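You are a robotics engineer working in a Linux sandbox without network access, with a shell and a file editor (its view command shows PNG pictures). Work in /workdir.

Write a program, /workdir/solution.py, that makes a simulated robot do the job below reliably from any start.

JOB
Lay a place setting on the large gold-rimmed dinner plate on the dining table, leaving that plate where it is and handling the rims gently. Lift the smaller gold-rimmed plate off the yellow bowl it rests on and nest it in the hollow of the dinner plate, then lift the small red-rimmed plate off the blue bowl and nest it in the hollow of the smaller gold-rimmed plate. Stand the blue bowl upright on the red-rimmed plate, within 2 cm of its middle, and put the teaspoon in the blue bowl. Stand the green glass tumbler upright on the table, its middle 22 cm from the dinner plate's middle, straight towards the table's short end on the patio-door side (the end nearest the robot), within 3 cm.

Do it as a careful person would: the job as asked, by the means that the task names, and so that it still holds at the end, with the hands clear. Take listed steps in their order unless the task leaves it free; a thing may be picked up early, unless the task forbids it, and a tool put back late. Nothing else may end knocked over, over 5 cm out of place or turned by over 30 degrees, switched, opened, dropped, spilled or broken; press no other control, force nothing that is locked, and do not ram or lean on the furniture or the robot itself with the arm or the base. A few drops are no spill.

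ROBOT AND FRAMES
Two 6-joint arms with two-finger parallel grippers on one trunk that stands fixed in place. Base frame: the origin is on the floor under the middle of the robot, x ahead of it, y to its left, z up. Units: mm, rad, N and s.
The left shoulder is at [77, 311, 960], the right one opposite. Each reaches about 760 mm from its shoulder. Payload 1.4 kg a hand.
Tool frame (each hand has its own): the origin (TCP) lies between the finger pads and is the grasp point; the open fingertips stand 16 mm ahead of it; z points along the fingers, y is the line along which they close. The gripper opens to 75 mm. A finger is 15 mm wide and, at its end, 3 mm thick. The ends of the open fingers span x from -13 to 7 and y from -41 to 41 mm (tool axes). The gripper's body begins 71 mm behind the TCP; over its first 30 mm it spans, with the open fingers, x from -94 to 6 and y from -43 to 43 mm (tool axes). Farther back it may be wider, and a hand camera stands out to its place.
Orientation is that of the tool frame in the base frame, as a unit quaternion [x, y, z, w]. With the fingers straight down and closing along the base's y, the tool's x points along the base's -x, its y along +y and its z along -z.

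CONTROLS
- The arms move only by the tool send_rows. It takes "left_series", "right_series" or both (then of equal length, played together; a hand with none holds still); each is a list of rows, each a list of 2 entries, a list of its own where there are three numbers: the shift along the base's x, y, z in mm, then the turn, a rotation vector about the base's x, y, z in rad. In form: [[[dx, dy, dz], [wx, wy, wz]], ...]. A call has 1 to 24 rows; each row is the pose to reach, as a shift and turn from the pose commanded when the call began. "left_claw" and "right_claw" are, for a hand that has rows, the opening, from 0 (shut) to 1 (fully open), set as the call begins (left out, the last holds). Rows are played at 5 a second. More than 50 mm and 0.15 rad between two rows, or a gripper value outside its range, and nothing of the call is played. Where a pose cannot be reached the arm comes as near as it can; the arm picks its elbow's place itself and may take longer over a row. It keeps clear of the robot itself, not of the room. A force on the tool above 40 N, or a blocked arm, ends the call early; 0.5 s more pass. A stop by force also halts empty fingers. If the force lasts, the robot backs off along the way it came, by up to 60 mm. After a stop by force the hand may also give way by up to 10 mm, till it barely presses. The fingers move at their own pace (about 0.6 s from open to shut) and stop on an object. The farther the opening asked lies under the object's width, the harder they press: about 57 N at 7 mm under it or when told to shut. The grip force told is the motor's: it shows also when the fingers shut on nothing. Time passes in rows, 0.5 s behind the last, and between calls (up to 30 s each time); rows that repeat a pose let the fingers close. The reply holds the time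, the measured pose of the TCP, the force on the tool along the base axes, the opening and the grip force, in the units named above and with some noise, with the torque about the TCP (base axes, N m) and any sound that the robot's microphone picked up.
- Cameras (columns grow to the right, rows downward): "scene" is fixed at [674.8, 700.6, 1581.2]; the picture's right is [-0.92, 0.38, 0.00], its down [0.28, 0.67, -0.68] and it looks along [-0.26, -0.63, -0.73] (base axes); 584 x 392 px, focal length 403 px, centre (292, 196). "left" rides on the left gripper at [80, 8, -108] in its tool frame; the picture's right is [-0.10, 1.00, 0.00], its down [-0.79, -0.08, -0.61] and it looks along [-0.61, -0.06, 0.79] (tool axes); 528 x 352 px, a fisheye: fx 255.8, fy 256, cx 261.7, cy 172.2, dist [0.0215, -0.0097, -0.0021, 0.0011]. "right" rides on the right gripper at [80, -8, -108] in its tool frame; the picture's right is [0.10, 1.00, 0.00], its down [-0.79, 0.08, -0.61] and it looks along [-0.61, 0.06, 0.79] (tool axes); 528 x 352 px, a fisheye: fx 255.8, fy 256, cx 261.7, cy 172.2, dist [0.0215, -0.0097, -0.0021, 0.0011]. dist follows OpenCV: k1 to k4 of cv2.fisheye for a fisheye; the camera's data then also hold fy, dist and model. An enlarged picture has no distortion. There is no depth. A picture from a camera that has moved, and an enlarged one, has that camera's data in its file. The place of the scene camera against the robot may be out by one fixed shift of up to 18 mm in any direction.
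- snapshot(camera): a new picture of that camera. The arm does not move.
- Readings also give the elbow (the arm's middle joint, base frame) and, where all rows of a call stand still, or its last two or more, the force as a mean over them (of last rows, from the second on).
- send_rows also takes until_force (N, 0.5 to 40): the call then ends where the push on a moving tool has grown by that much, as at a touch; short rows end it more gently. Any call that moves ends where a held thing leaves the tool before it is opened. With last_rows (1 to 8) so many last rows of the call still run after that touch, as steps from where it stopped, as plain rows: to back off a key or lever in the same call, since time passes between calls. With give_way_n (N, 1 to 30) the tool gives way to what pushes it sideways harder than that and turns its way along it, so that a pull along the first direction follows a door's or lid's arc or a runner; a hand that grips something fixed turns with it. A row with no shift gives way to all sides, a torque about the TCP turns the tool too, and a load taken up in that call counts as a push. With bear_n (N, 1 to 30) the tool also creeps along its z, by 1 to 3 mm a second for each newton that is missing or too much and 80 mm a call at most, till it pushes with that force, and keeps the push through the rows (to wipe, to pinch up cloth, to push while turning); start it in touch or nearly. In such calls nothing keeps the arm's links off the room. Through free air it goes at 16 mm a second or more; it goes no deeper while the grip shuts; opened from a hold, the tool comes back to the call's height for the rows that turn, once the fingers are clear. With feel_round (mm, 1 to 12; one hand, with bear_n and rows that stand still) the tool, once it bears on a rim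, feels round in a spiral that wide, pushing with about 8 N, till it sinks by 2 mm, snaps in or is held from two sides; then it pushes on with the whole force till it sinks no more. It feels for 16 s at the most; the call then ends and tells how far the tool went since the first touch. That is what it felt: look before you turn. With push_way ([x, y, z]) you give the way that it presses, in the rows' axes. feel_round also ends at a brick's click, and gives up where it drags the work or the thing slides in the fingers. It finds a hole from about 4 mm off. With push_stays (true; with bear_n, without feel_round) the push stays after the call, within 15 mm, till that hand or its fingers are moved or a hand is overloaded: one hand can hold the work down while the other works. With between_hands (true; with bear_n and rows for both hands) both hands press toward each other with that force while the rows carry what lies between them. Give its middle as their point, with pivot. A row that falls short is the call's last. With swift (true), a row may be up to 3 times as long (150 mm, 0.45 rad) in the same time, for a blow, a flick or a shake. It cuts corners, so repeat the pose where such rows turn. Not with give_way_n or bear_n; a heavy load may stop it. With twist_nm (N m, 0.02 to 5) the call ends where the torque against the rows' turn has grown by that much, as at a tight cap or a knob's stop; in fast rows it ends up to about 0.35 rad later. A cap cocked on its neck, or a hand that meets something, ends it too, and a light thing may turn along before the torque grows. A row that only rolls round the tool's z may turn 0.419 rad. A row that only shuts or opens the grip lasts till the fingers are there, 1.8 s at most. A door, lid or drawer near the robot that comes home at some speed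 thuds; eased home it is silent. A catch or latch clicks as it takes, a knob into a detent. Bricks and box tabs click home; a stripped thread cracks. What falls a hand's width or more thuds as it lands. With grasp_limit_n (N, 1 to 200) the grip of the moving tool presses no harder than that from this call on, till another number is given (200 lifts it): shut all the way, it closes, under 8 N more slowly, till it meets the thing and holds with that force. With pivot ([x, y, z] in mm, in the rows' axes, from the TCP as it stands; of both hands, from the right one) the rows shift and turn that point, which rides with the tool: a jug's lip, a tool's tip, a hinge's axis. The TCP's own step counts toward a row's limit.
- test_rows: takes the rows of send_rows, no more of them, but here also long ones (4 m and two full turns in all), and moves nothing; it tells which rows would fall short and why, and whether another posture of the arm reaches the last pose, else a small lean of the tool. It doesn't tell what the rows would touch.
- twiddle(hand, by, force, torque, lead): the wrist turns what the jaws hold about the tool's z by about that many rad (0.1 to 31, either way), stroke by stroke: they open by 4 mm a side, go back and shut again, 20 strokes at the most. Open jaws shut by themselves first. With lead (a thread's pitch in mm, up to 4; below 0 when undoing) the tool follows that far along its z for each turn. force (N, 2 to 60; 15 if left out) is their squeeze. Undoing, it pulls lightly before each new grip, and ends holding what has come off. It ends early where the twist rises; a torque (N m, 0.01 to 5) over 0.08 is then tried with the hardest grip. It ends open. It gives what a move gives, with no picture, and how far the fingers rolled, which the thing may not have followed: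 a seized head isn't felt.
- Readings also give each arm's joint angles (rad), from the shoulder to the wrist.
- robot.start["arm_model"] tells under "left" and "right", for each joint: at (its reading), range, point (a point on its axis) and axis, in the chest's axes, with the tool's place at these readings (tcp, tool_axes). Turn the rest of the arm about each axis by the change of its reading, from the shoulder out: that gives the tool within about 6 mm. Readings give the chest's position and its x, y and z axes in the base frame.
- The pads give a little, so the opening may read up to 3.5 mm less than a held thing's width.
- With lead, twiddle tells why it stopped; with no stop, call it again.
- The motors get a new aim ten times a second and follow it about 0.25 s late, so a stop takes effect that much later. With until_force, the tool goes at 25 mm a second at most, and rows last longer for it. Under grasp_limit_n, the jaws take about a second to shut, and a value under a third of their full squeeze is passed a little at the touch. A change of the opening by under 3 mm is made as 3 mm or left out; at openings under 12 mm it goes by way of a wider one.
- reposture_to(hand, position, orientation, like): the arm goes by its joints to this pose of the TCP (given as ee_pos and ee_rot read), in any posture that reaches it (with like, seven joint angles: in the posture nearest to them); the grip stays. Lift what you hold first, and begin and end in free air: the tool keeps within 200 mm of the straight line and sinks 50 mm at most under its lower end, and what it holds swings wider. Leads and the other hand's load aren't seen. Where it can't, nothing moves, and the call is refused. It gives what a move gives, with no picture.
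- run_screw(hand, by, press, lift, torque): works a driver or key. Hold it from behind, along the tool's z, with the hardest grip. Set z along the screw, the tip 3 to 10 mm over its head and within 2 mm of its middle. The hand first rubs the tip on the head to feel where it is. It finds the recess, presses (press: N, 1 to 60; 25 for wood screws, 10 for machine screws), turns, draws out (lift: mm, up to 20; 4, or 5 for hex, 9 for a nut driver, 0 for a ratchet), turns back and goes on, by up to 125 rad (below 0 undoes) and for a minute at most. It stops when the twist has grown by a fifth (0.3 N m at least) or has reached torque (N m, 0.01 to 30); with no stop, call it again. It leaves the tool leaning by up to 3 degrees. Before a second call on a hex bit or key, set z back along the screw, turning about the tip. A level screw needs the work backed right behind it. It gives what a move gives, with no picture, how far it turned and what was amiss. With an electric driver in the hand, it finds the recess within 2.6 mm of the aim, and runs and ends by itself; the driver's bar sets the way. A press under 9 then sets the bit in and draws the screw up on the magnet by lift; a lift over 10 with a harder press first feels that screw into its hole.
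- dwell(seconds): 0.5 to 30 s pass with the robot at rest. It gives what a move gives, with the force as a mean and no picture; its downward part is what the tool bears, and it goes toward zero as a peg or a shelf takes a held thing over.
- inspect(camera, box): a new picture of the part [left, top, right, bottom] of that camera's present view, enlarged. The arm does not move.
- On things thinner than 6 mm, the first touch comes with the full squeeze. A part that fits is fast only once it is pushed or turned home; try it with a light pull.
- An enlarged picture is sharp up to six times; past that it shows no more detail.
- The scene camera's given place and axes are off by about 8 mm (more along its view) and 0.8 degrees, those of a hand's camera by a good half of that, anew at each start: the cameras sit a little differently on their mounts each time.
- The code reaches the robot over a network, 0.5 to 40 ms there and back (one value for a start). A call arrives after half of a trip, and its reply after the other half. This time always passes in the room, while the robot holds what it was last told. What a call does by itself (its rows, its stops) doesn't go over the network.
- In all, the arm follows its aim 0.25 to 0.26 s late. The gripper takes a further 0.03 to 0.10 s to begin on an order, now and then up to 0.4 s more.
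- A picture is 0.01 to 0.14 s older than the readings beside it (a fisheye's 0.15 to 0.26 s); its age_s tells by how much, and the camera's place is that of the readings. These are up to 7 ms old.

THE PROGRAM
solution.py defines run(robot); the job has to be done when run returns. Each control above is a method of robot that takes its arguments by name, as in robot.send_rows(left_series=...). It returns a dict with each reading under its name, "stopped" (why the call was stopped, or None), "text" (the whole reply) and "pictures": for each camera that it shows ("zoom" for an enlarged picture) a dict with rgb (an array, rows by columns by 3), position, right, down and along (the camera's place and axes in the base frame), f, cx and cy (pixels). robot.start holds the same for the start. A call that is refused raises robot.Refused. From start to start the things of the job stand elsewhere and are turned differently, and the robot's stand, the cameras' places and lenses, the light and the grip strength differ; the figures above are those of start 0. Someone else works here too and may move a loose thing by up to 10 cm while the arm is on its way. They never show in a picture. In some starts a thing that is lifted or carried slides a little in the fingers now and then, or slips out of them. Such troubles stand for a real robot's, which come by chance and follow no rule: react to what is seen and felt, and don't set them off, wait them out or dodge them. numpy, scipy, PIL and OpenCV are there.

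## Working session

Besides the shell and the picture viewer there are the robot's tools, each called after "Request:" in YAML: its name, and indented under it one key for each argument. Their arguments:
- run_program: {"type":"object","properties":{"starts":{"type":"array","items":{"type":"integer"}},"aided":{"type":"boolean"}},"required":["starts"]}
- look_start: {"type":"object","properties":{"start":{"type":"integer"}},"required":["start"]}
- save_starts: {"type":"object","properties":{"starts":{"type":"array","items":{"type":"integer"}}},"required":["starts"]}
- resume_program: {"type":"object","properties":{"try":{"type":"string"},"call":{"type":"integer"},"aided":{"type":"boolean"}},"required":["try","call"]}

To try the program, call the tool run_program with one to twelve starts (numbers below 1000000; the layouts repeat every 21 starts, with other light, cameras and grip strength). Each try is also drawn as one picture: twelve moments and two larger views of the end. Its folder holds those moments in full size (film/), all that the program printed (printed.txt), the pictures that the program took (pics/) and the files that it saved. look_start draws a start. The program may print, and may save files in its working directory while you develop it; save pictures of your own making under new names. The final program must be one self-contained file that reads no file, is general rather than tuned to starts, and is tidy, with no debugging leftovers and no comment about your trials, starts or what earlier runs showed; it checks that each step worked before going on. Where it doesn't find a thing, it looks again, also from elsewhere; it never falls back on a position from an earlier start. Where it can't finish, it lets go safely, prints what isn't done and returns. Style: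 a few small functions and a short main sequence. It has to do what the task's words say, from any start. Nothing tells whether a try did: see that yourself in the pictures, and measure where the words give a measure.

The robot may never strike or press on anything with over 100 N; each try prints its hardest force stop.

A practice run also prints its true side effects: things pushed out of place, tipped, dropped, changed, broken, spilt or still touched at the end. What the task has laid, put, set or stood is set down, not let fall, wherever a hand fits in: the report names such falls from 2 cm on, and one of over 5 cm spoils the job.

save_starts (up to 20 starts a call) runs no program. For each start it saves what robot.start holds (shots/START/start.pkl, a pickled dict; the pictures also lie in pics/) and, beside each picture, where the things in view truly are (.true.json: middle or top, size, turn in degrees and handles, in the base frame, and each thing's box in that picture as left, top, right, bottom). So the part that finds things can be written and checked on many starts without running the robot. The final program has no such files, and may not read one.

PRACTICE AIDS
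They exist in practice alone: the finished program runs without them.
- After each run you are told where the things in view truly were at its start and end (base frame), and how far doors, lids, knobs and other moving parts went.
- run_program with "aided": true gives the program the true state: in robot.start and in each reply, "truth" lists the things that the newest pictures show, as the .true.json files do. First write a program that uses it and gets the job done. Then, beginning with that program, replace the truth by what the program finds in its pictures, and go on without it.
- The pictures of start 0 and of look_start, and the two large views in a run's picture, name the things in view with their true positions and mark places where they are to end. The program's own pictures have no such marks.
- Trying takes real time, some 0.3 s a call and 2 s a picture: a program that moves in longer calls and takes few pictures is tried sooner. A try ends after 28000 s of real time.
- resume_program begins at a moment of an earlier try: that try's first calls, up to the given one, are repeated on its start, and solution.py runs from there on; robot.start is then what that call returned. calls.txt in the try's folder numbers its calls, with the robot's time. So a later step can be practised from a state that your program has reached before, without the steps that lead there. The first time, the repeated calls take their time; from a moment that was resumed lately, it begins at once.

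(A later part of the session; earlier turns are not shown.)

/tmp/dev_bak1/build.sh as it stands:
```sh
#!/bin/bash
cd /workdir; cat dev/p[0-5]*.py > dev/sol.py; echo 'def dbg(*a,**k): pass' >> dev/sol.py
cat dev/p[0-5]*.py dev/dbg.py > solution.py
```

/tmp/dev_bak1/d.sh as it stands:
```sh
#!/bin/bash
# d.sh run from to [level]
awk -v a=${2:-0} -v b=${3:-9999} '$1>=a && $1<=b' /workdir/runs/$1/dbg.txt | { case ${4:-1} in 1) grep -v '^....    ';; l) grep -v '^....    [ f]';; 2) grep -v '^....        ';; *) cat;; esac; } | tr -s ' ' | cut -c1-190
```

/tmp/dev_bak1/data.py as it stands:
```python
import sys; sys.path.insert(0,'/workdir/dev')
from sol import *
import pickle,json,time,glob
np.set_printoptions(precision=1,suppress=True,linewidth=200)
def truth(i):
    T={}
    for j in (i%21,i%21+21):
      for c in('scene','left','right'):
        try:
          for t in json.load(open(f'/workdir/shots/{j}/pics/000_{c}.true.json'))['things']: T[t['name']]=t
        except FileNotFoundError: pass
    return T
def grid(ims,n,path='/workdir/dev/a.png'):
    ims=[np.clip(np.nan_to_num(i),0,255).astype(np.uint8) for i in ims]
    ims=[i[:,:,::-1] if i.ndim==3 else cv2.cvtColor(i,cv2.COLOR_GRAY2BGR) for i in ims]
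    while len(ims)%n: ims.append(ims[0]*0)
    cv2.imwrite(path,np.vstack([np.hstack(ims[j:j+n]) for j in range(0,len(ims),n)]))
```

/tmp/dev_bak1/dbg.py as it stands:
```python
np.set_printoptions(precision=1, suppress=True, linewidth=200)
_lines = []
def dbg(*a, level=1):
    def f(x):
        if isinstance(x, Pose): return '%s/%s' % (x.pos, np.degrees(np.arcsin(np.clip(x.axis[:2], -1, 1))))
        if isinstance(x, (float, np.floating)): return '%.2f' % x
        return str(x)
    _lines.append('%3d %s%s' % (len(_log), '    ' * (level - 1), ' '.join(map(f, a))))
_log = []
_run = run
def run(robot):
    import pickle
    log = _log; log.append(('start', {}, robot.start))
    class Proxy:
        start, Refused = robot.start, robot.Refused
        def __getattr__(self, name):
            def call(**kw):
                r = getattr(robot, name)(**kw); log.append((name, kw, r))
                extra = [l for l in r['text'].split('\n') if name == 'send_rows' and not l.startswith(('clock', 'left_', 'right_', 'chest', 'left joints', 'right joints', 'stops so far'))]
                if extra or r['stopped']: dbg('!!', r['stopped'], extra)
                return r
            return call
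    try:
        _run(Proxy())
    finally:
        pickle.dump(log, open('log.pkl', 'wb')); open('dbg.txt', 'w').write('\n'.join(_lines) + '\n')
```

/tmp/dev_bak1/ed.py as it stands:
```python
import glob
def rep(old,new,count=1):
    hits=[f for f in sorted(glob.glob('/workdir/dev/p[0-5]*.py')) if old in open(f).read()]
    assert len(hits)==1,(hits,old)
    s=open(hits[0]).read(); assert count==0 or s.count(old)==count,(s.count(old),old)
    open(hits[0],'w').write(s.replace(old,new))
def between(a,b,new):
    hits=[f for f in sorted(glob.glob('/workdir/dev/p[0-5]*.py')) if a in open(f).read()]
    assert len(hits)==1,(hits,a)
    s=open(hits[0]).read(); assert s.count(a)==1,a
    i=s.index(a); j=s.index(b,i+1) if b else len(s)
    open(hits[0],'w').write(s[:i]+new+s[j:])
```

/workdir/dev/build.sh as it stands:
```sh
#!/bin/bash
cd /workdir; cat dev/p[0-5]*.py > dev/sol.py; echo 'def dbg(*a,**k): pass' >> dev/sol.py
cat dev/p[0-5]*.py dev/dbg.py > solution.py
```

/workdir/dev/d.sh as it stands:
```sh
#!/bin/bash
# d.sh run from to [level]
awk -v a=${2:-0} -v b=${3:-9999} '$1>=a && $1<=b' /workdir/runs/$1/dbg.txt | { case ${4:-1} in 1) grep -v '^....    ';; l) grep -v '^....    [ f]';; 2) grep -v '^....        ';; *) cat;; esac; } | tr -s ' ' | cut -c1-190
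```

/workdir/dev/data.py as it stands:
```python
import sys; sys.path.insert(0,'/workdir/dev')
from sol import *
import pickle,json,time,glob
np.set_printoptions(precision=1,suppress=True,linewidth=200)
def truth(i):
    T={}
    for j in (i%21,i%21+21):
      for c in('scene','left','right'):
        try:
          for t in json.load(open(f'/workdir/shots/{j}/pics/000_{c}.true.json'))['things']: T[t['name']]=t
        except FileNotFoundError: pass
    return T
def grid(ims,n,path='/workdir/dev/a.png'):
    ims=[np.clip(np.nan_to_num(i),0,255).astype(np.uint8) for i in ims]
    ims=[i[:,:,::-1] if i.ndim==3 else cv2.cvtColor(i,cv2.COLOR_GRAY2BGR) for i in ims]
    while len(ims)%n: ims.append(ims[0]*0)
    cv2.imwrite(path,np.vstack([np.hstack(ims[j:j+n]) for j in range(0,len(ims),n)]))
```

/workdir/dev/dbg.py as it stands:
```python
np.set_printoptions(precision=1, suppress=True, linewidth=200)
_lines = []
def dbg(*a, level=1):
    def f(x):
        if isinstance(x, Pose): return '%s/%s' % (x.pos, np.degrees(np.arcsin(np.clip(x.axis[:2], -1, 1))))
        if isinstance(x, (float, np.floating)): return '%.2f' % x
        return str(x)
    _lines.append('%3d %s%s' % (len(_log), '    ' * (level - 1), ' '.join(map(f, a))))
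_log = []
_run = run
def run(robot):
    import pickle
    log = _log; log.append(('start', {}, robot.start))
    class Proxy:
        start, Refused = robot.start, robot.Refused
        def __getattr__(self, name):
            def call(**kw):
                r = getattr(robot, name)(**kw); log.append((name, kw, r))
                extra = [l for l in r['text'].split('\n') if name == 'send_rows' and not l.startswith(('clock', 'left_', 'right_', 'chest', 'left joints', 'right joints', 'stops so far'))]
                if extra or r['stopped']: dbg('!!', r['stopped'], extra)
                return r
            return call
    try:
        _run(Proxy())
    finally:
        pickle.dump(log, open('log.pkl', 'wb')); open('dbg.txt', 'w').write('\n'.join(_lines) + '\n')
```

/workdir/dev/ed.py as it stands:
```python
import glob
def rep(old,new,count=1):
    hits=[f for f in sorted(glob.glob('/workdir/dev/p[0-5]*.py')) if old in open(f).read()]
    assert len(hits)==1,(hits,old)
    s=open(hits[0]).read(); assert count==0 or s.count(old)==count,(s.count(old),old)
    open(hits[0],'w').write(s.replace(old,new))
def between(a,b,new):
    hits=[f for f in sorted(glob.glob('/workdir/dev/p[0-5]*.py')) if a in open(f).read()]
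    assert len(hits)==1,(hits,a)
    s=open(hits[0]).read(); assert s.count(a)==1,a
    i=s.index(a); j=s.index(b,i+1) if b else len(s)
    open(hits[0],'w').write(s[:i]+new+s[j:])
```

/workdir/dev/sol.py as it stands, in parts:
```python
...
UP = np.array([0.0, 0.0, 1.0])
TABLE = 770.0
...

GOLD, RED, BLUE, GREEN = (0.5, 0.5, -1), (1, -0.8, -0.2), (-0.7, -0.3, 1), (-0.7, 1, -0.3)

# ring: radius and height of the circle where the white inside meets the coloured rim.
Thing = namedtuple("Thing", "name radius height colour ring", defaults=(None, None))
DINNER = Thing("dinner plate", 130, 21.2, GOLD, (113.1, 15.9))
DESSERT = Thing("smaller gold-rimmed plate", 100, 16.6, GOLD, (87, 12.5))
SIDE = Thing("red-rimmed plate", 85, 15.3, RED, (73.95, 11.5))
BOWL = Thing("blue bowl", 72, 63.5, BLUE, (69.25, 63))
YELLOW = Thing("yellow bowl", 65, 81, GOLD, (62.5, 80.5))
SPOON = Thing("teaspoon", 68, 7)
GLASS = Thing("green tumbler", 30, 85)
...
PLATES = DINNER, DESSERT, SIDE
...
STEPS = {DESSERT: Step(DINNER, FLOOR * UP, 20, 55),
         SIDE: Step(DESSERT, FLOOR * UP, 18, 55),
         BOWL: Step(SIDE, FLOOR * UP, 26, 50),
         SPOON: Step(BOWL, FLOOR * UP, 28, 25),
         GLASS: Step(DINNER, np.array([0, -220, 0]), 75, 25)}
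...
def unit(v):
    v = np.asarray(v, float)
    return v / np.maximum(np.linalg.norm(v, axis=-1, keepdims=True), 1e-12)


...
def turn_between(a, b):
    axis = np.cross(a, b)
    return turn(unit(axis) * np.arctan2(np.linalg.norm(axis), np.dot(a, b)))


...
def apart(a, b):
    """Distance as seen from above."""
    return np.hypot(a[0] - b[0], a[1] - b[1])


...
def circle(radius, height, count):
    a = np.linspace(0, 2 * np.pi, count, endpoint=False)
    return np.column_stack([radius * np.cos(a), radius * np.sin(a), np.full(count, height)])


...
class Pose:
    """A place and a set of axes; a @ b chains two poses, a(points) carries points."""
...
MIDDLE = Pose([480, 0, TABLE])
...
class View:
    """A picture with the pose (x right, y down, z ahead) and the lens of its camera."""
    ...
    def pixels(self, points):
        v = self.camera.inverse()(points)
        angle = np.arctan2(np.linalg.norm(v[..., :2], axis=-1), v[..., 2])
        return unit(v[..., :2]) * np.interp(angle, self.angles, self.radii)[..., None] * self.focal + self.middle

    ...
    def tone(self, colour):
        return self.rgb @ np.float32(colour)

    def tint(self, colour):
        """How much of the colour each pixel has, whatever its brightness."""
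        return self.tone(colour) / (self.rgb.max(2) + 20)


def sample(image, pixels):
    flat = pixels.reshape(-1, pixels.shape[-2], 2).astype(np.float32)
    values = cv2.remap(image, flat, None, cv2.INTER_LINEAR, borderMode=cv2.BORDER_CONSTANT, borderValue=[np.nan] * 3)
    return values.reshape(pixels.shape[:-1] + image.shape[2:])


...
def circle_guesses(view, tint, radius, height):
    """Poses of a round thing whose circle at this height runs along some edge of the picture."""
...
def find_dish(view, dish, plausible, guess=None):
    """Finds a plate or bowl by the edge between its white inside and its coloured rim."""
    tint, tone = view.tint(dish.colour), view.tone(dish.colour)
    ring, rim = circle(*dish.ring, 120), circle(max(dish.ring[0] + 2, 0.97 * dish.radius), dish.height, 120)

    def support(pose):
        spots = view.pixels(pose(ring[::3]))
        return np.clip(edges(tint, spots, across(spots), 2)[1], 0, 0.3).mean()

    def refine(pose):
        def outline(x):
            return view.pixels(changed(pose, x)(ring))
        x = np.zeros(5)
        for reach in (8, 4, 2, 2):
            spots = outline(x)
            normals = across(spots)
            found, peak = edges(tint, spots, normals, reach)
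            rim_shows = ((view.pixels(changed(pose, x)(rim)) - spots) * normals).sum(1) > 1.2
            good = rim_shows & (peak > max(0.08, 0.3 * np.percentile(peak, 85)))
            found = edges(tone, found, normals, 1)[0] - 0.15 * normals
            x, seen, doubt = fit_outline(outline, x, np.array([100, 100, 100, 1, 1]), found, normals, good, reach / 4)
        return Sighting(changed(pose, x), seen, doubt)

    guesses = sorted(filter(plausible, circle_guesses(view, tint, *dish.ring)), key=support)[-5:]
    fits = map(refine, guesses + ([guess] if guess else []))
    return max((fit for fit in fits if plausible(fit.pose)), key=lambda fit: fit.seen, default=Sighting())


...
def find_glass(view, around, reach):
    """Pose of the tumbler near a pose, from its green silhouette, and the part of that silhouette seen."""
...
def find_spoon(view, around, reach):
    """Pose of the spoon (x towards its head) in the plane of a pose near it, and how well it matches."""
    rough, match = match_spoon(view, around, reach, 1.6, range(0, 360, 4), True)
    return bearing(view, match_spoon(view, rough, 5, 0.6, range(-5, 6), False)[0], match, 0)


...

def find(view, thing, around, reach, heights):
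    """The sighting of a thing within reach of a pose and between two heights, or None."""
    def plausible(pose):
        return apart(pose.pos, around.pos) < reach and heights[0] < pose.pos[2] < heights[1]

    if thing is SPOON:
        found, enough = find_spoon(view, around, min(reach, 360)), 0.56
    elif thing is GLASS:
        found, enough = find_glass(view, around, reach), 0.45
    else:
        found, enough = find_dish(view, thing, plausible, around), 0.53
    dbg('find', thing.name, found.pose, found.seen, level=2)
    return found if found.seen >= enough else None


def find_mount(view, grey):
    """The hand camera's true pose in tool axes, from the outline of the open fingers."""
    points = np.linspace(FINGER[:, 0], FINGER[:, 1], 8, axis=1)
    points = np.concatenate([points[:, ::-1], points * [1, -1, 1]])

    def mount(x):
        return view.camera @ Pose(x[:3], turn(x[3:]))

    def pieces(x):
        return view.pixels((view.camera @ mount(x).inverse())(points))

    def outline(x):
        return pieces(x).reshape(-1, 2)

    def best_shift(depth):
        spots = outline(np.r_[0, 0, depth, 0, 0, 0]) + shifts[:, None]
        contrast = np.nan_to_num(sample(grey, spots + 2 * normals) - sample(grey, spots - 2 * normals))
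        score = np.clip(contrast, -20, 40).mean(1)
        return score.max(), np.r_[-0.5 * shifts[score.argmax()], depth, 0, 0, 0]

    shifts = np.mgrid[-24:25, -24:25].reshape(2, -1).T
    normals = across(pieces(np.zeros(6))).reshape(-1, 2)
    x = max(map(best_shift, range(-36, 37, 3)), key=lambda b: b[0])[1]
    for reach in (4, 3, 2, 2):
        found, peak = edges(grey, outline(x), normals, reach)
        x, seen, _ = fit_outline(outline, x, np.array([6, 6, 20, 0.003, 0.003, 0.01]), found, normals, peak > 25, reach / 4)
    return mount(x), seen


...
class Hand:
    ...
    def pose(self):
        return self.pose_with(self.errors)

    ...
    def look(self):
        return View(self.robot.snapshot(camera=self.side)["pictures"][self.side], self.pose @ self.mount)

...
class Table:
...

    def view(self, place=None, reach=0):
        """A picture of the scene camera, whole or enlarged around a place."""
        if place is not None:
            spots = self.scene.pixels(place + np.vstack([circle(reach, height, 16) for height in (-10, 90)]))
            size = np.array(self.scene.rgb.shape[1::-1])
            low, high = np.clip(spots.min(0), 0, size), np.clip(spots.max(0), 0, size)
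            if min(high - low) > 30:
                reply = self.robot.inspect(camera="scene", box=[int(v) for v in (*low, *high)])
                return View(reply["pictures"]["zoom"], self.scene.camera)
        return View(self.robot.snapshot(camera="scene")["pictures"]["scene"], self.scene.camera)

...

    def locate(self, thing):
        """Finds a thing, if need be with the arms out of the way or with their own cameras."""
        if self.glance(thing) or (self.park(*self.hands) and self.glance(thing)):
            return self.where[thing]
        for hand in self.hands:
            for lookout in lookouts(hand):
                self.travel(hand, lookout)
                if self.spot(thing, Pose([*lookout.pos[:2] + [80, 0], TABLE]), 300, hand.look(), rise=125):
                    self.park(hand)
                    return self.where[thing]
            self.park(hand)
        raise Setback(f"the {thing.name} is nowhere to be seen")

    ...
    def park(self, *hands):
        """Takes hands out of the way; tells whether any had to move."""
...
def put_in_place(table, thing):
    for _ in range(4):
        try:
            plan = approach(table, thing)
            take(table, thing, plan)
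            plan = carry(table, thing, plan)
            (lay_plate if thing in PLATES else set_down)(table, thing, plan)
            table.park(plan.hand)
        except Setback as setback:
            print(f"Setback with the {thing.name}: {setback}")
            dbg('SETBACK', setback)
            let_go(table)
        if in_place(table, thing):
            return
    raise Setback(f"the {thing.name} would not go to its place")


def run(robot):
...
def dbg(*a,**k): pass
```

```bash
cd /workdir; for s in 45 49 51 52; do echo == $s; dev/d.sh 013_start$s 36 100 2 | grep -E "gold|dessert|held" | sed 's/smaller gold-rimmed plate/D/' | cut -c1-130 | head -22; done
```

```text
== 45
 38 find D [474.2 272.5 850.9]/[-0. -0.] 1.00
 38 PLAN D left 7.27 [(30, 18), (10, 18)] 900.92
 41 find D [474.5 271.9 851.1]/[-0.3 0.2] 1.00
 44 find D [474.2 272.5 851. ]/[-0. -0.] 1.00
 46 at dessert [ 480 270 859 0 -180] tip [408.2 237.9 859. ] pitch 17.55 w 19.90 F [-2.7 -0.8 1.8]
 48 shut dessert [ 479 271 862 3 -179] tip [409.8 238.3 859. ] pitch 17.40 w 2.70 F [-1.2 -1.6 3.8]
 51 lift dessert [ 475 272 910 10 -180] tip [406.5 238.1 899. ] pitch 10.01 w 2.70 F [-0.1 1.6 -6. ]
 52 find D [470.9 274.8 902.3]/[-9. -3.4] 0.95
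 52 held [473.8 272.5 902.6]/[-6.8 -4.2] [470.9 274.8 902.3]/[-9. -3.4] tip [26.4 0.3 -7.6]
 54 over dessert [444 2 905 9 160] tip [368.1 -8.1 897.3] pitch 10.50 w 2.70 F [-0.7 5.5 -2. ]
 56 find D [442.9 3.6 897. ]/[-8.9 -0.9] 0.95
 56 held [441.3 3.3 900. ]/[-9. -0.7] [442.9 3.6 897. ]/[-8.9 -0.9] tip [25.3 0.3 -4.7]
 60 low dessert [443 7 800 6 160] tip [369.1 -3.2 812.6] pitch 25.36 w 2.70 F [-0.9 -3.2 -5.6]
 61 find D [439.8 8.4 791.8]/[6. 1.] 0.95
 61 held [441.2 9. 792.9]/[5.9 1. ] [439.8 8.4 791.8]/[6. 1.] tip [26.6 0.6 -3.6]
 64 touch dessert [444 7 788 6 160] tip [368.9 -4. 799.1] pitch 25.31 w 2.70 F [-0.5 -2.4 -1.5]
 66 open dessert [444 7 785 3 161] tip [367.6 -5.4 795.7] pitch 25.87 w 12.80 F [-0.2 0.7 1.8]
 68 flat dessert [444 7 785 2 161] tip [368.5 -3.5 794.1] pitch 27.28 w 12.60 F [-1.6 4.4 4.1]
 70 out dessert [441 7 782 0 160] tip [339.2 -9.7 798.1] pitch 27.91 w 12.60 F [ 3.4 -0.9 -2.4]
 76 find D [440.2 5. 790.3]/[ 7.1 -2.7] 0.34
 77 find D [448.5 -7.8 805.1]/[ 5.5 -2.5] 0.53
 78 find D [451.8 -5.5 805.7]/[ 2.3 -5.2] 0.47
== 49
 41 find D [576.1 262.5 850.9]/[-0. -0.] 1.00
 44 find D [576.1 262.5 851. ]/[-0. -0.] 1.00
 44 PLAN D left 9.40 [(30, 18), (10, 18)] 900.98
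 47 find D [573.4 263.2 850.6]/[ 0.2 -0.3] 0.97
 49 find D [576.1 262.5 850.9]/[ 0. -0.] 1.00
 51 at dessert [ 580 270 859 0 -180] tip [508.4 228.3 857.1] pitch 18.30 w 19.90 F [-0.3 -0.4 -0.2]
 53 shut dessert [ 579 270 861 2 -180] tip [509.2 229. 860. ] pitch 17.84 w 2.70 F [-2.8 1.3 0.5]
 56 lift dessert [ 577 272 906 9 -180] tip [507.5 228.8 895.3] pitch 10.49 w 2.70 F [ 0.2 1. -6.5]
 57 find D [574.6 265. 897.6]/[-7.9 -3.7] 0.96
 57 held [574.8 263.3 898.2]/[-5.9 -4.8] [574.6 265. 897.6]/[-7.9 -3.7] tip [24.3 2.2 -7.3]
 59 over dessert [609 -14 909 9 160] tip [528.5 -33.5 902.8] pitch 9.99 w 2.70 F [-6.2 6.8 -1.2]
 61 find D [601.9 -21.9 900.8]/[-9.1 -1.9] 0.96
 61 held [603.9 -22.2 905.8]/[-9.1 -1.5] [601.9 -21.9 900.8]/[-9.1 -1.9] tip [27. 1.6 -2.6]
 64 low dessert [613 -18 800 7 160] tip [534.9 -35.8 815.9] pitch 25.37 w 2.70 F [-4.3 3.3 -1.9]
 65 find D [603.4 -26.7 791.4]/[6.4 1.6] 0.95
 65 held [605.3 -26. 794.3]/[5.9 1.6] [603.4 -26.7 791.4]/[6.4 1.6] tip [28.5 2. -0.2]
 68 touch dessert [616 -18 790 7 160] tip [537. -35.8 806.4] pitch 25.73 w 2.70 F [-1.2 1.6 -0.1]
 70 open dessert [615 -18 787 4 160] tip [536.2 -36.7 804.1] pitch 26.06 w 12.90 F [-0.5 -0.5 0.7]
 72 flat dessert [615 -18 784 2 160] tip [535. -34.6 797.1] pitch 28.33 w 12.90 F [-1.4 -1.6 2.1]
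 74 out dessert [613 -17 782 0 159] tip [504.7 -37.6 801.7] pitch 27.94 w 12.50 F [ 4.7 -3.9 -2.3]
 80 find D [606. -20.5 789.6]/[5.2 3.7] 0.34
 81 find D [617.9 -6.4 804.9]/[-1.5 5. ] 0.53
== 51
 38 find D [540.8 318.9 850.8]/[0. 0.1] 1.00
 38 PLAN D left 7.79 [(40, 18), (20, 18)] 900.79
 41 find D [539. 319.7 850.4]/[ 0.5 -0.4] 1.00
 43 find D [540.8 319. 850.8]/[0. 0.] 1.00
 45 at dessert [ 530 320 859 0 -180] tip [480.3 274.2 858.1] pitch 17.98 w 20.00 F [-4.1 1.5 2.5]
 47 shut dessert [ 530 320 860 1 -180] tip [482.9 273.5 859. ] pitch 17.71 w 4.40 F [0.4 0.1 2.6]
 50 lift dessert [528 318 906 8 179] tip [481. 274. 896.8] pitch 10.50 w 4.20 F [-1.8 0.6 -4.9]
 51 find D [539.8 317.9 897.9]/[-6.1 -5.3] 0.96
 51 held [541.7 319. 899.8]/[-5.6 -4.9] [539.8 317.9 897.9]/[-6.1 -5.3] tip [27.3 3.7 -7.4]
 53 over dessert [595 68 906 8 160] tip [538.8 44. 898.8] pitch 10.45 w 4.20 F [-2.7 3.8 -1.4]
 55 find D [604.5 67.5 897.7]/[-7.3 -3.8] 0.95
 55 held [608.9 65.6 899.9]/[-7.4 -3.3] [604.5 67.5 897.7]/[-7.3 -3.8] tip [31. 0.5 -5.5]
 60 low dessert [603 64 800 7 160] tip [548.3 40.7 814.6] pitch 25.11 w 4.20 F [ 0.5 -0.4 -5.8]
 61 find D [610.6 62.1 792.2]/[6.5 1.9] 0.95
 61 held [611.6 63.4 795.9]/[6.1 2.2] [610.6 62.1 792.2]/[6.5 1.9] tip [31.9 1.5 -2.1]
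 66 touch dessert [603 66 790 6 160] tip [547.3 41.1 801.4] pitch 25.38 w 4.20 F [-5.7 6.2 1.3]
 68 open dessert [603 65 786 4 161] tip [546.8 38.1 797.2] pitch 26.10 w 13.20 F [-1.3 1.7 0.8]
 70 flat dessert [603 65 785 3 160] tip [547. 40.7 792.4] pitch 28.14 w 13.00 F [-4.3 4.4 5.3]
 72 out dessert [599 66 782 0 159] tip [516.9 33. 798.7] pitch 27.70 w 13.00 F [ 4.3 -3.1 -2.1]
 78 find D [611. 56.4 780.5]/[3.7 9.7] 0.30
 79 find D [606.2 63.6 788.5]/[2.6 9.2] 0.38
 80 find D [564.3 122.7 853.7]/[6.9 0.4] 0.68
== 52
 36 find D [520.1 238.2 850.8]/[0. 0.] 1.00
 36 PLAN D left 6.56 [(30, 18), (10, 18)] 900.84
 39 find D [519.4 236.8 851.7]/[-0.7 0.6] 0.97
 41 find D [520.2 238.2 851. ]/[0. 0.] 1.00
 43 at dessert [ 530 220 859 0 -180] tip [452.6 204. 858.1] pitch 17.74 w 19.80 F [-3.4 1.1 1.7]
 45 shut dessert [ 527 223 861 3 -179] tip [453.1 204.6 858.5] pitch 17.60 w 2.90 F [-1.9 0.9 2.7]
 48 lift dessert [ 527 221 907 10 -180] tip [453.2 204.4 895.5] pitch 10.43 w 2.90 F [-0.6 0. -4.2]
 49 find D [519.3 240.1 899.1]/[-9.1 -3.1] 0.97
 49 held [520.8 238.3 898.6]/[-6.2 -4.3] [519.3 240.1 899.1]/[-9.1 -3.1] tip [25.4 1.4 -7.7]
 51 over dessert [518 -7 912 10 161] tip [434.2 -1.7 902.9] pitch 9.99 w 2.90 F [-2.3 5. -5. ]
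 53 find D [508.3 11.7 903.7]/[-9.6 -2.9] 0.96
 53 held [508.3 10.4 906.9]/[-9.6 -2.2] [508.3 11.7 903.7]/[-9.6 -2.9] tip [25.7 0.3 -4.3]
 55 low dessert [518 -11 800 6 160] tip [435.8 -4.7 812.2] pitch 25.64 w 2.90 F [-2.2 4.6 -2.2]
 56 find D [506.4 6.6 791.5]/[5.9 1.5] 0.96
 56 held [507.6 7.1 792.7]/[5.5 1.3] [506.4 6.6 791.5]/[5.9 1.5] tip [26.8 0.6 -3.6]
 61 touch dessert [521 -10 788 6 160] tip [438.2 -4.1 799.3] pitch 25.42 w 2.90 F [-2.3 3.3 0.5]
 63 open dessert [521 -10 785 3 160] tip [437.2 -4.2 796.9] pitch 25.58 w 13.00 F [-2. 3.6 1.4]
 65 flat dessert [521 -10 785 2 160] tip [437. -3.7 794.3] pitch 27.23 w 12.60 F [-3.4 3.9 2.9]
 67 out dessert [518 -9 782 0 159] tip [408.7 -6.7 798.4] pitch 27.44 w 12.60 F [ 4.3 -3. -1.5]
 73 find D [519.8 20.2 802.2]/[4.1 3.3] 0.47
 74 find D [518. 18.8 800.2]/[4.6 3.5] 0.53
 75 find D [519.7 19.3 801.6]/[3.8 3.8] 0.45
```

```bash
cd /workdir/dev && python3 - <<'E'
from ed import *
rep('''            good = rim_shows & (peak > max(0.08, 0.3 * np.percentile(peak, 85)))
''','''            white = np.nanmedian(np.r_[background, sample(tint, (spots + spots.mean(0)) / 2)])
            coloured = sample(tint, found + normals) > max(white, background) + 0.04
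            good = rim_shows & coloured & (peak > max(0.08, 0.3 * np.percentile(peak, 85)))
''')
rep('''    tint, tone = view.tint(dish.colour), view.tone(dish.colour)
''','''    tint, tone = view.tint(dish.colour), view.tone(dish.colour)
    background = np.median(tint)
''')
between('def find(view, thing','def find_mount','''def find(view, thing, around, reach, heights, wary=1):
    """The sighting of a thing within reach of a pose and between two heights, or None."""
    def plausible(pose):
        return apart(pose.pos, around.pos) < reach and heights[0] < pose.pos[2] < heights[1]

    if thing is SPOON:
        found, enough = find_spoon(view, around, min(reach, 360)), 0.56
    elif thing is GLASS:
        found, enough = find_glass(view, around, reach), 0.45
    else:
        found, enough = find_dish(view, thing, plausible, around), 0.55
    dbg('find', thing.name, found.pose, found.seen, level=2)
    return found if found.seen >= wary * enough else None


''')
between('    def view(self','    def locate','''    def view(self, place=MIDDLE.pos, reach=700):
        """A picture of the scene camera, enlarged around a place."""
        spots = self.scene.pixels(place + np.vstack([circle(reach, height, 16) for height in (-10, 90)]))
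        size = np.array(self.scene.rgb.shape[1::-1])
        low = np.clip(spots.min(0), 0, size - 40)
        box = [int(v) for v in (*low, *np.clip(spots.max(0), low + 40, size))]
        return View(self.robot.inspect(camera="scene", box=box)["pictures"]["zoom"], self.scene.camera)

    def heights(self, thing, top):
        return TABLE - self.height_doubt, (top if thing in STEPS else TABLE) + self.height_doubt

    def spot(self, thing, around, reach, rise=0):
        """Looks for a thing within reach of a pose; notes and gives its pose if a close look bears it out."""
        close, heights = reach < 50, self.heights(thing, around.pos[2] + rise)
        found = find(self.view(around.pos, thing.radius + reach), thing, around, reach, heights, 1 if close else 0.6)
        if found and close:
            self.where[thing] = found.pose
        return found and (found.pose if close else self.spot(thing, found.pose, 25))

    def glance(self, thing):
        """Looks for a thing with the scene camera: where it was, then around there, then all over the table."""
        last = self.where.get(thing)
        return last and (self.spot(thing, last, 25) or self.spot(thing, last, 130)) or self.spot(thing, MIDDLE, 520, 110)

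''')
rep('''                if self.spot(thing, Pose([*lookout.pos[:2] + [80, 0], TABLE]), 300, hand.look(), rise=125):
                    self.park(hand)
                    return self.where[thing]
''','''                found = find(hand.look(), thing, Pose([*lookout.pos[:2] + [80, 0], TABLE]), 300, self.heights(thing, TABLE + 110))
                if found:
                    self.where[thing] = found.pose
                    self.park(hand)
                    return found.pose
''')
rep('''            table.park(plan.hand)
        except''','''            table.where[thing] = plan.rest if thing is not SPOON else table.where[thing]
            table.park(plan.hand)
        except''')
E
cd ..; dev/build.sh; nproc; cat > dev/t22.py <<'E'
from data import *
N={DINNER:'gold rimmed dinner plate',DESSERT:'gold rimmed dessert plate',SIDE:'holiday side plate',BOWL:'blue cereal bowl',YELLOW:'yellow latte bowl'}
def one(run):
    cv2.setNumThreads(1)
    log=pickle.load(open(run+'/log.pkl','rb')); T={}; cam=None; out=[]; rng=np.random.default_rng(0)
    T.update(truth(int(run.split('start')[1])))
    for i,(n,k,r) in enumerate(log):
        T.update({t['name']:t for t in r.get('truth') or []})
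        if k.get('camera')!='scene': continue
        p=list(r['pictures'].values())[0]
        if cam is None:
            if n!='inspect': continue
            v=View(p); d=find_dish(v,DINNER,lambda q:abs(q.pos[2]-770)<45)
            if d.seen>.8: cam=Pose([*T[N[DINNER]]['centre'][:2],770],turn_between(d.pose.axis,UP))@Pose(-d.pose.pos)@v.camera
            continue
        if rng.random()>14/len([1 for l in log if l[1].get('camera')=='scene']): continue
        v=View(p,cam); z=v.focal[0]/log[0][2]['pictures']['scene']['f']
        for th,nm in N.items():
            s=find_dish(v,th,lambda q:apart(q.pos,MIDDLE.pos)<520 and 755<q.pos[2]<(915 if th in STEPS else 785))
            c=np.array(T[nm]['centre']); px=v.pixels(c+circle(th.radius,0,8)); inview=(px>0).all() and (px<v.rgb.shape[1::-1]).all()
            err=np.linalg.norm(s.pose(UP*th.height/2)-c) if s.pose else 999
            out.append((run[5:],i,th.name,z,inview,err,s.seen))
    return out
if __name__=='__main__':
    import multiprocessing as mp
    with mp.Pool() as P: R=sum(P.map(one,sorted(glob.glob(sys.argv[1]))),[])
    b=[0,.2,.33,.4,.45,.5,.55,.6,.7,.8,.9,1.01]; print(b)
    for th in N:
      for zn,zz in(('wide',lambda z:z<2.2),('close',lambda z:z>=2.2)):
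        S=[r for r in R if r[2]==th.name and zz(r[3])]
        print('%8s %5s'%(th.name[:8],zn),'right',np.histogram([r[6] for r in S if r[5]<12],b)[0],'wrong',np.histogram([r[6] for r in S if r[5]>=12],b)[0],'missed',sum(r[4] and r[5]>=12 for r in S))
    for r in R:
        if r[5]>=12 and r[6]>.5: print(r[0],r[1],r[2],'%.1f %d %.0f %.2f'%r[3:])
E
python3 dev/t22.py 'runs/013*'
```

```text
2
[0, 0.2, 0.33, 0.4, 0.45, 0.5, 0.55, 0.6, 0.7, 0.8, 0.9, 1.01]
dinner p  wide right [ 0  0  0  0  0  0  0  2 25 12 33] wrong [3 0 0 1 0 0 0 0 0 0 0] missed 3
dinner p close right [ 0  5  1  1  5  1  2  2  3  2 12] wrong [35  8  2  0  0  0  0  0  0  0  0] missed 0
smaller   wide right [ 0  0  0  0  0  0  1 10  3  1 29] wrong [3 0 3 0 4 4 7 7 2 1 1] missed 30
smaller  close right [ 0  0  0  1  0  1  2  4  1  0 21] wrong [15 15  4  2  6  3  1  1  0  1  1] missed 0
red-rimm  wide right [ 0  0  0  0  0  1  4 17  8 12 19] wrong [0 0 0 0 0 0 0 5 7 3 0] missed 14
red-rimm close right [ 0  1  2  0  0  0  2  3  7  1 12] wrong [21 11  4  3  1  0  0  3  0  1  7] missed 4
blue bow  wide right [0 1 0 0 0 0 0 0 0 1 0] wrong [72  2  0  0  0  0  0  0  0  0  0] missed 62
blue bow close right [0 1 0 0 0 0 0 0 6 4 5] wrong [43 15  0  5  0  0  0  0  0  0  0] missed 17
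yellow b  wide right [15  0  0  0  0  0  0  0  1  2  1] wrong [56  0  0  0  0  0  0  0  1  0  0] missed 57
yellow b close right [0 2 0 0 1 0 1 0 0 6 9] wrong [48  9  2  0  0  1  0  0  0  0  0] missed 11
013_start0 110 smaller gold-rimmed plate 1.0 1 21 0.58
013_start0 123 smaller gold-rimmed plate 1.0 1 60 0.62
013_start0 260 smaller gold-rimmed plate 1.0 1 157 0.58
013_start0 380 smaller gold-rimmed plate 1.0 1 157 0.57
013_start0 384 smaller gold-rimmed plate 1.0 1 156 0.58
013_start20 10 red-rimmed plate 1.0 1 12 0.72
013_start20 44 red-rimmed plate 1.0 1 12 0.71
013_start4 28 smaller gold-rimmed plate 4.5 0 623 0.54
013_start4 113 smaller gold-rimmed plate 1.0 1 80 0.62
013_start4 126 smaller gold-rimmed plate 1.0 1 17 0.52
013_start4 230 red-rimmed plate 1.0 1 295 0.81
013_start4 239 smaller gold-rimmed plate 3.5 0 238 0.81
013_start4 239 red-rimmed plate 3.5 0 151 0.81
013_start4 297 smaller gold-rimmed plate 1.0 1 36 0.51
013_start4 325 smaller gold-rimmed plate 1.0 1 77 0.52
013_start43 11 red-rimmed plate 1.0 1 14 0.66
013_start43 29 smaller gold-rimmed plate 5.3 0 587 0.59
013_start43 33 red-rimmed plate 1.0 1 14 0.65
013_start43 47 red-rimmed plate 1.0 1 14 0.65
013_start43 100 red-rimmed plate 1.0 1 120 0.81
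013_start43 108 smaller gold-rimmed plate 1.0 1 24 0.57
013_start43 122 smaller gold-rimmed plate 1.0 1 141 0.66
013_start43 227 smaller gold-rimmed plate 1.0 1 26 0.58
013_start43 238 red-rimmed plate 2.3 1 162 0.63
013_start45 108 red-rimmed plate 2.7 0 187 1.00
013_start45 113 red-rimmed plate 2.7 0 188 1.00
013_start45 129 smaller gold-rimmed plate 2.3 0 210 0.97
013_start45 189 red-rimmed plate 1.8 1 142 0.63
013_start45 189 yellow bowl 1.8 1 14 0.72
013_start45 235 yellow bowl 3.7 0 17 0.52
013_start45 289 red-rimmed plate 2.9 1 139 0.61
013_start48 27 smaller gold-rimmed plate 4.4 0 627 0.53
013_start48 99 smaller gold-rimmed plate 1.0 1 126 0.82
013_start48 99 red-rimmed plate 1.0 1 109 0.82
013_start48 107 smaller gold-rimmed plate 1.0 1 40 0.68
013_start48 120 smaller gold-rimmed plate 1.0 1 16 0.77
013_start48 139 smaller gold-rimmed plate 1.0 1 21 0.76
013_start48 221 red-rimmed plate 2.1 0 141 0.66
013_start49 10 red-rimmed plate 1.0 1 13 0.73
013_start49 27 smaller gold-rimmed plate 5.1 0 579 0.52
013_start49 422 smaller gold-rimmed plate 1.0 1 81 0.55
013_start51 11 red-rimmed plate 1.0 1 18 0.73
013_start51 33 red-rimmed plate 1.0 1 18 0.73
013_start51 46 red-rimmed plate 1.0 1 18 0.73
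013_start51 49 red-rimmed plate 1.0 1 18 0.73
013_start51 77 red-rimmed plate 4.8 0 379 1.00
013_start51 100 red-rimmed plate 2.6 1 379 1.00
013_start51 114 red-rimmed plate 4.2 0 379 1.00
013_start51 123 red-rimmed plate 4.2 0 379 1.00
013_start52 114 red-rimmed plate 3.2 0 369 1.00
013_start52 242 smaller gold-rimmed plate 2.1 0 16 0.62
013_start54 28 smaller gold-rimmed plate 3.2 0 527 0.68
013_start54 100 smaller gold-rimmed plate 1.0 1 120 0.95
013_start54 108 smaller gold-rimmed plate 1.0 1 44 0.62
013_start54 121 smaller gold-rimmed plate 1.0 1 38 0.62
013_start54 283 red-rimmed plate 3.6 1 149 0.60
```

```bash
cd /workdir/dev && python3 - <<'E'
from ed import *
between("            white = np.nanmedian","            good = rim_shows",'''            ratio = sample(view.rgb, found + normals) / (sample(view.rgb, found - 2 * normals) + 1)
            coloured = (ratio.mean(1) < 1.05) & ((ratio @ unit(RIMS).T).argmax(1) == RIMS.index(dish.colour))
''')
rep("    background = np.median(tint)\n","")
rep("(-0.7, 1, -0.3)\n","(-0.7, 1, -0.3)\nRIMS = GOLD, RED, BLUE\n")
E
cd ..; dev/build.sh; sed -i 's/r\[5\]<12/r[5]<12+13*(r[3]<2.2)/; s/r\[5\]>=12/r[5]>=12+13*(r[3]<2.2)/g' dev/t22.py; python3 dev/t22.py 'runs/013*'
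```

```text
[0, 0.2, 0.33, 0.4, 0.45, 0.5, 0.55, 0.6, 0.7, 0.8, 0.9, 1.01]
dinner p  wide right [ 0  0  0  1  0  0  0  2 29 10 32] wrong [2 0 0 0 0 0 0 0 0 0 0] missed 2
dinner p close right [ 0  4  2  1  5  1  2  1 11  3  4] wrong [39  3  3  0  0  0  0  0  0  0  0] missed 0
smaller   wide right [ 0  0  0  2  0  7  2  4  0  2 29] wrong [ 1  1  2  2  1  5  2 15  1  0  0] missed 30
smaller  close right [ 0  0  1  0  0  3  4  0  1  0 21] wrong [19 15  4  2  1  4  3  1  0  0  0] missed 0
red-rimm  wide right [ 0  0  0  0  0  1  4 22 16 12 19] wrong [1 1 0 0 0 0 0 0 0 0 0] missed 2
red-rimm close right [ 0  4  2  0  0  0  4  4  7  1 12] wrong [43  2  0  0  0  0  0  0  0  0  0] missed 1
blue bow  wide right [1 2 0 0 0 0 0 0 0 1 0] wrong [71  1  0  0  0  0  0  0  0  0  0] missed 62
blue bow close right [0 0 0 0 0 0 0 0 6 4 5] wrong [36 23  0  5  0  0  0  0  0  0  0] missed 17
yellow b  wide right [25  0  0  0  0  0  0  3  1  1  0] wrong [46  0  0  0  0  0  0  0  0  0  0] missed 46
yellow b close right [ 0  2  0  0  1  0  0  2 12  1  0] wrong [53  5  1  2  0  0  0  0  0  0  0] missed 11
013_start0 123 smaller gold-rimmed plate 1.0 1 51 0.62
013_start0 260 smaller gold-rimmed plate 1.0 1 59 0.64
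013_start0 380 smaller gold-rimmed plate 1.0 1 57 0.66
013_start0 384 smaller gold-rimmed plate 1.0 1 59 0.62
013_start20 28 smaller gold-rimmed plate 5.4 0 580 0.57
013_start20 108 smaller gold-rimmed plate 1.0 1 127 0.68
013_start4 113 smaller gold-rimmed plate 1.0 1 48 0.60
013_start4 126 smaller gold-rimmed plate 1.0 1 40 0.66
013_start4 239 smaller gold-rimmed plate 3.5 0 239 0.61
013_start4 301 smaller gold-rimmed plate 1.0 1 114 0.51
013_start43 29 smaller gold-rimmed plate 5.3 0 588 0.59
013_start43 108 smaller gold-rimmed plate 1.0 1 97 0.56
013_start43 122 smaller gold-rimmed plate 1.0 1 163 0.66
013_start45 233 smaller gold-rimmed plate 1.0 1 65 0.63
013_start48 107 smaller gold-rimmed plate 1.0 1 38 0.70
013_start48 120 smaller gold-rimmed plate 1.0 1 58 0.53
013_start48 139 smaller gold-rimmed plate 1.0 1 53 0.52
013_start48 216 smaller gold-rimmed plate 1.0 1 60 0.57
013_start49 27 smaller gold-rimmed plate 5.1 0 582 0.53
013_start49 41 smaller gold-rimmed plate 5.1 0 582 0.51
013_start49 120 smaller gold-rimmed plate 5.1 0 301 0.51
013_start49 422 smaller gold-rimmed plate 1.0 1 81 0.52
013_start52 227 smaller gold-rimmed plate 1.0 1 36 0.65
013_start52 231 smaller gold-rimmed plate 1.0 1 34 0.65
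013_start52 291 smaller gold-rimmed plate 1.0 1 34 0.67
013_start54 28 smaller gold-rimmed plate 3.2 0 527 0.59
013_start54 108 smaller gold-rimmed plate 1.0 1 142 0.61
013_start54 121 smaller gold-rimmed plate 1.0 1 40 0.63
013_start54 301 smaller gold-rimmed plate 1.0 1 55 0.69
```

```bash
cd /workdir/dev && python3 - <<'E'
from ed import *
rep(".sum(1) > 1.2\n",".sum(1) > (1.2 if dish in PLATES else 0.3)\n")
rep("(peak > max(0.08, 0.3","(peak > max(0.25 if dish in PLATES else 0.08, 0.3")
E
cd ..; dev/build.sh;  sed -i 's/and r\[6\]>.5: print/and r[6]>.5 and r[3]>1.5: print/' dev/t22.py; python3 dev/t22.py 'runs/013*'
```

```text
[0, 0.2, 0.33, 0.4, 0.45, 0.5, 0.55, 0.6, 0.7, 0.8, 0.9, 1.01]
dinner p  wide right [ 0  0  0  1  0  0  0  2 29 10 32] wrong [2 0 0 0 0 0 0 0 0 0 0] missed 2
dinner p close right [ 0  3  2  1  5  1  2  2 10  3  4] wrong [40  4  2  0  0  0  0  0  0  0  0] missed 0
smaller   wide right [ 0  0  1  1  4  3  4  1  1  1 29] wrong [ 1  1  3  3  5  2  4 12  0  0  0] missed 30
smaller  close right [ 0  2  0  0  1  4  3  0  0  0 21] wrong [31 12  4  0  0  0  1  0  0  0  0] missed 0
red-rimm  wide right [ 0  0  0  0  0  1  6 24 15  9 19] wrong [2 0 0 0 0 0 0 0 0 0 0] missed 2
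red-rimm close right [ 0  4  2  0  0  0  4  4  7  1 12] wrong [44  1  0  0  0  0  0  0  0  0  0] missed 1
blue bow  wide right [0 1 0 0 0 0 0 0 0 2 0] wrong [44 22  5  2  0  0  0  0  0  0  0] missed 61
blue bow close right [0 0 0 0 0 0 0 0 6 2 7] wrong [33 20  1  6  0  4  0  0  0  0  0] missed 17
yellow b  wide right [ 0  0  0  0  0  1  0 12  4  1  4] wrong [49  1  0  0  1  0  0  0  0  3  0] missed 54
yellow b close right [ 0  2  0  0  1  0  0  2 12  1  0] wrong [50  8  1  2  0  0  0  0  0  0  0] missed 11
013_start0 541 blue bowl 5.0 0 133 0.52
013_start4 239 smaller gold-rimmed plate 3.5 0 239 0.59
013_start48 9 blue bowl 2.5 0 610 0.53
```

```bash
cd /workdir && cat > dev/t23.py <<'E'
from data import *
out=[]
for run,i in (('013_start0',260),('013_start43',227),('013_start52',231),('013_start43',238)):
    log=pickle.load(open(f'runs/{run}/log.pkl','rb')); r=log[i][2]
    v=View(list(r['pictures'].values())[0]); c=np.array([t['centre'] for t in r['truth'] if 'blue' in t['name']][0])
    tint=v.tint(BLUE); smooth = np.clip(128 + 200 * cv2.GaussianBlur(tint, (0, 0), 1), 0, 255).astype(np.uint8)
    e=cv2.Canny(smooth, 20, 45, L2gradient=True)
    g=[p for p in circle_guesses(v,tint,*BOWL.ring) if apart(p.pos,c)<60]; print(c,[p.pos for p in g][:4])
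    s=find_dish(v,BOWL,lambda p:apart(p.pos,c)<60,Pose(c-31*UP)); print(s.pose and s.pose.pos,s.seen)
    x,y=v.pixels(c).astype(int); h=int(50*v.focal[0]/400)
    out+=[cv2.resize(a[max(y-h,0):y+h,max(x-h,0):x+h],(250,250),interpolation=cv2.INTER_NEAREST) for a in (v.rgb,smooth,e)]
grid(out,6)
E
python3 dev/t23.py
```

```text
[610.  21. 813.] [array([653.1,   1.1, 693.8]), array([603.4, -30.5, 703.2]), array([ 621.5,   -5. , 1133.6]), array([ 627.4,   63.6, 1168.1])]
[607.3 -10.5 747.4] 0.5083333333333333
[562.  46. 813.] [array([559.7,  32.7, 461.8]), array([584.2,  99.4, 451.6]), array([598.2,   2.2, 972.2])]
[576.9  23.7 754.4] 0.4583333333333333
[ 532. -162.  813.] []
[ 498. -152.  774.] 0.3333333333333333
[562.  46. 813.] [array([597. ,  36.6, 692.1]), array([594.6,  14.2, 676.5]), array([578.8,  45.2, 770.7]), array([576.4,  30.4, 759.8])]
[578.9  45.3 770.7] 1.0
```

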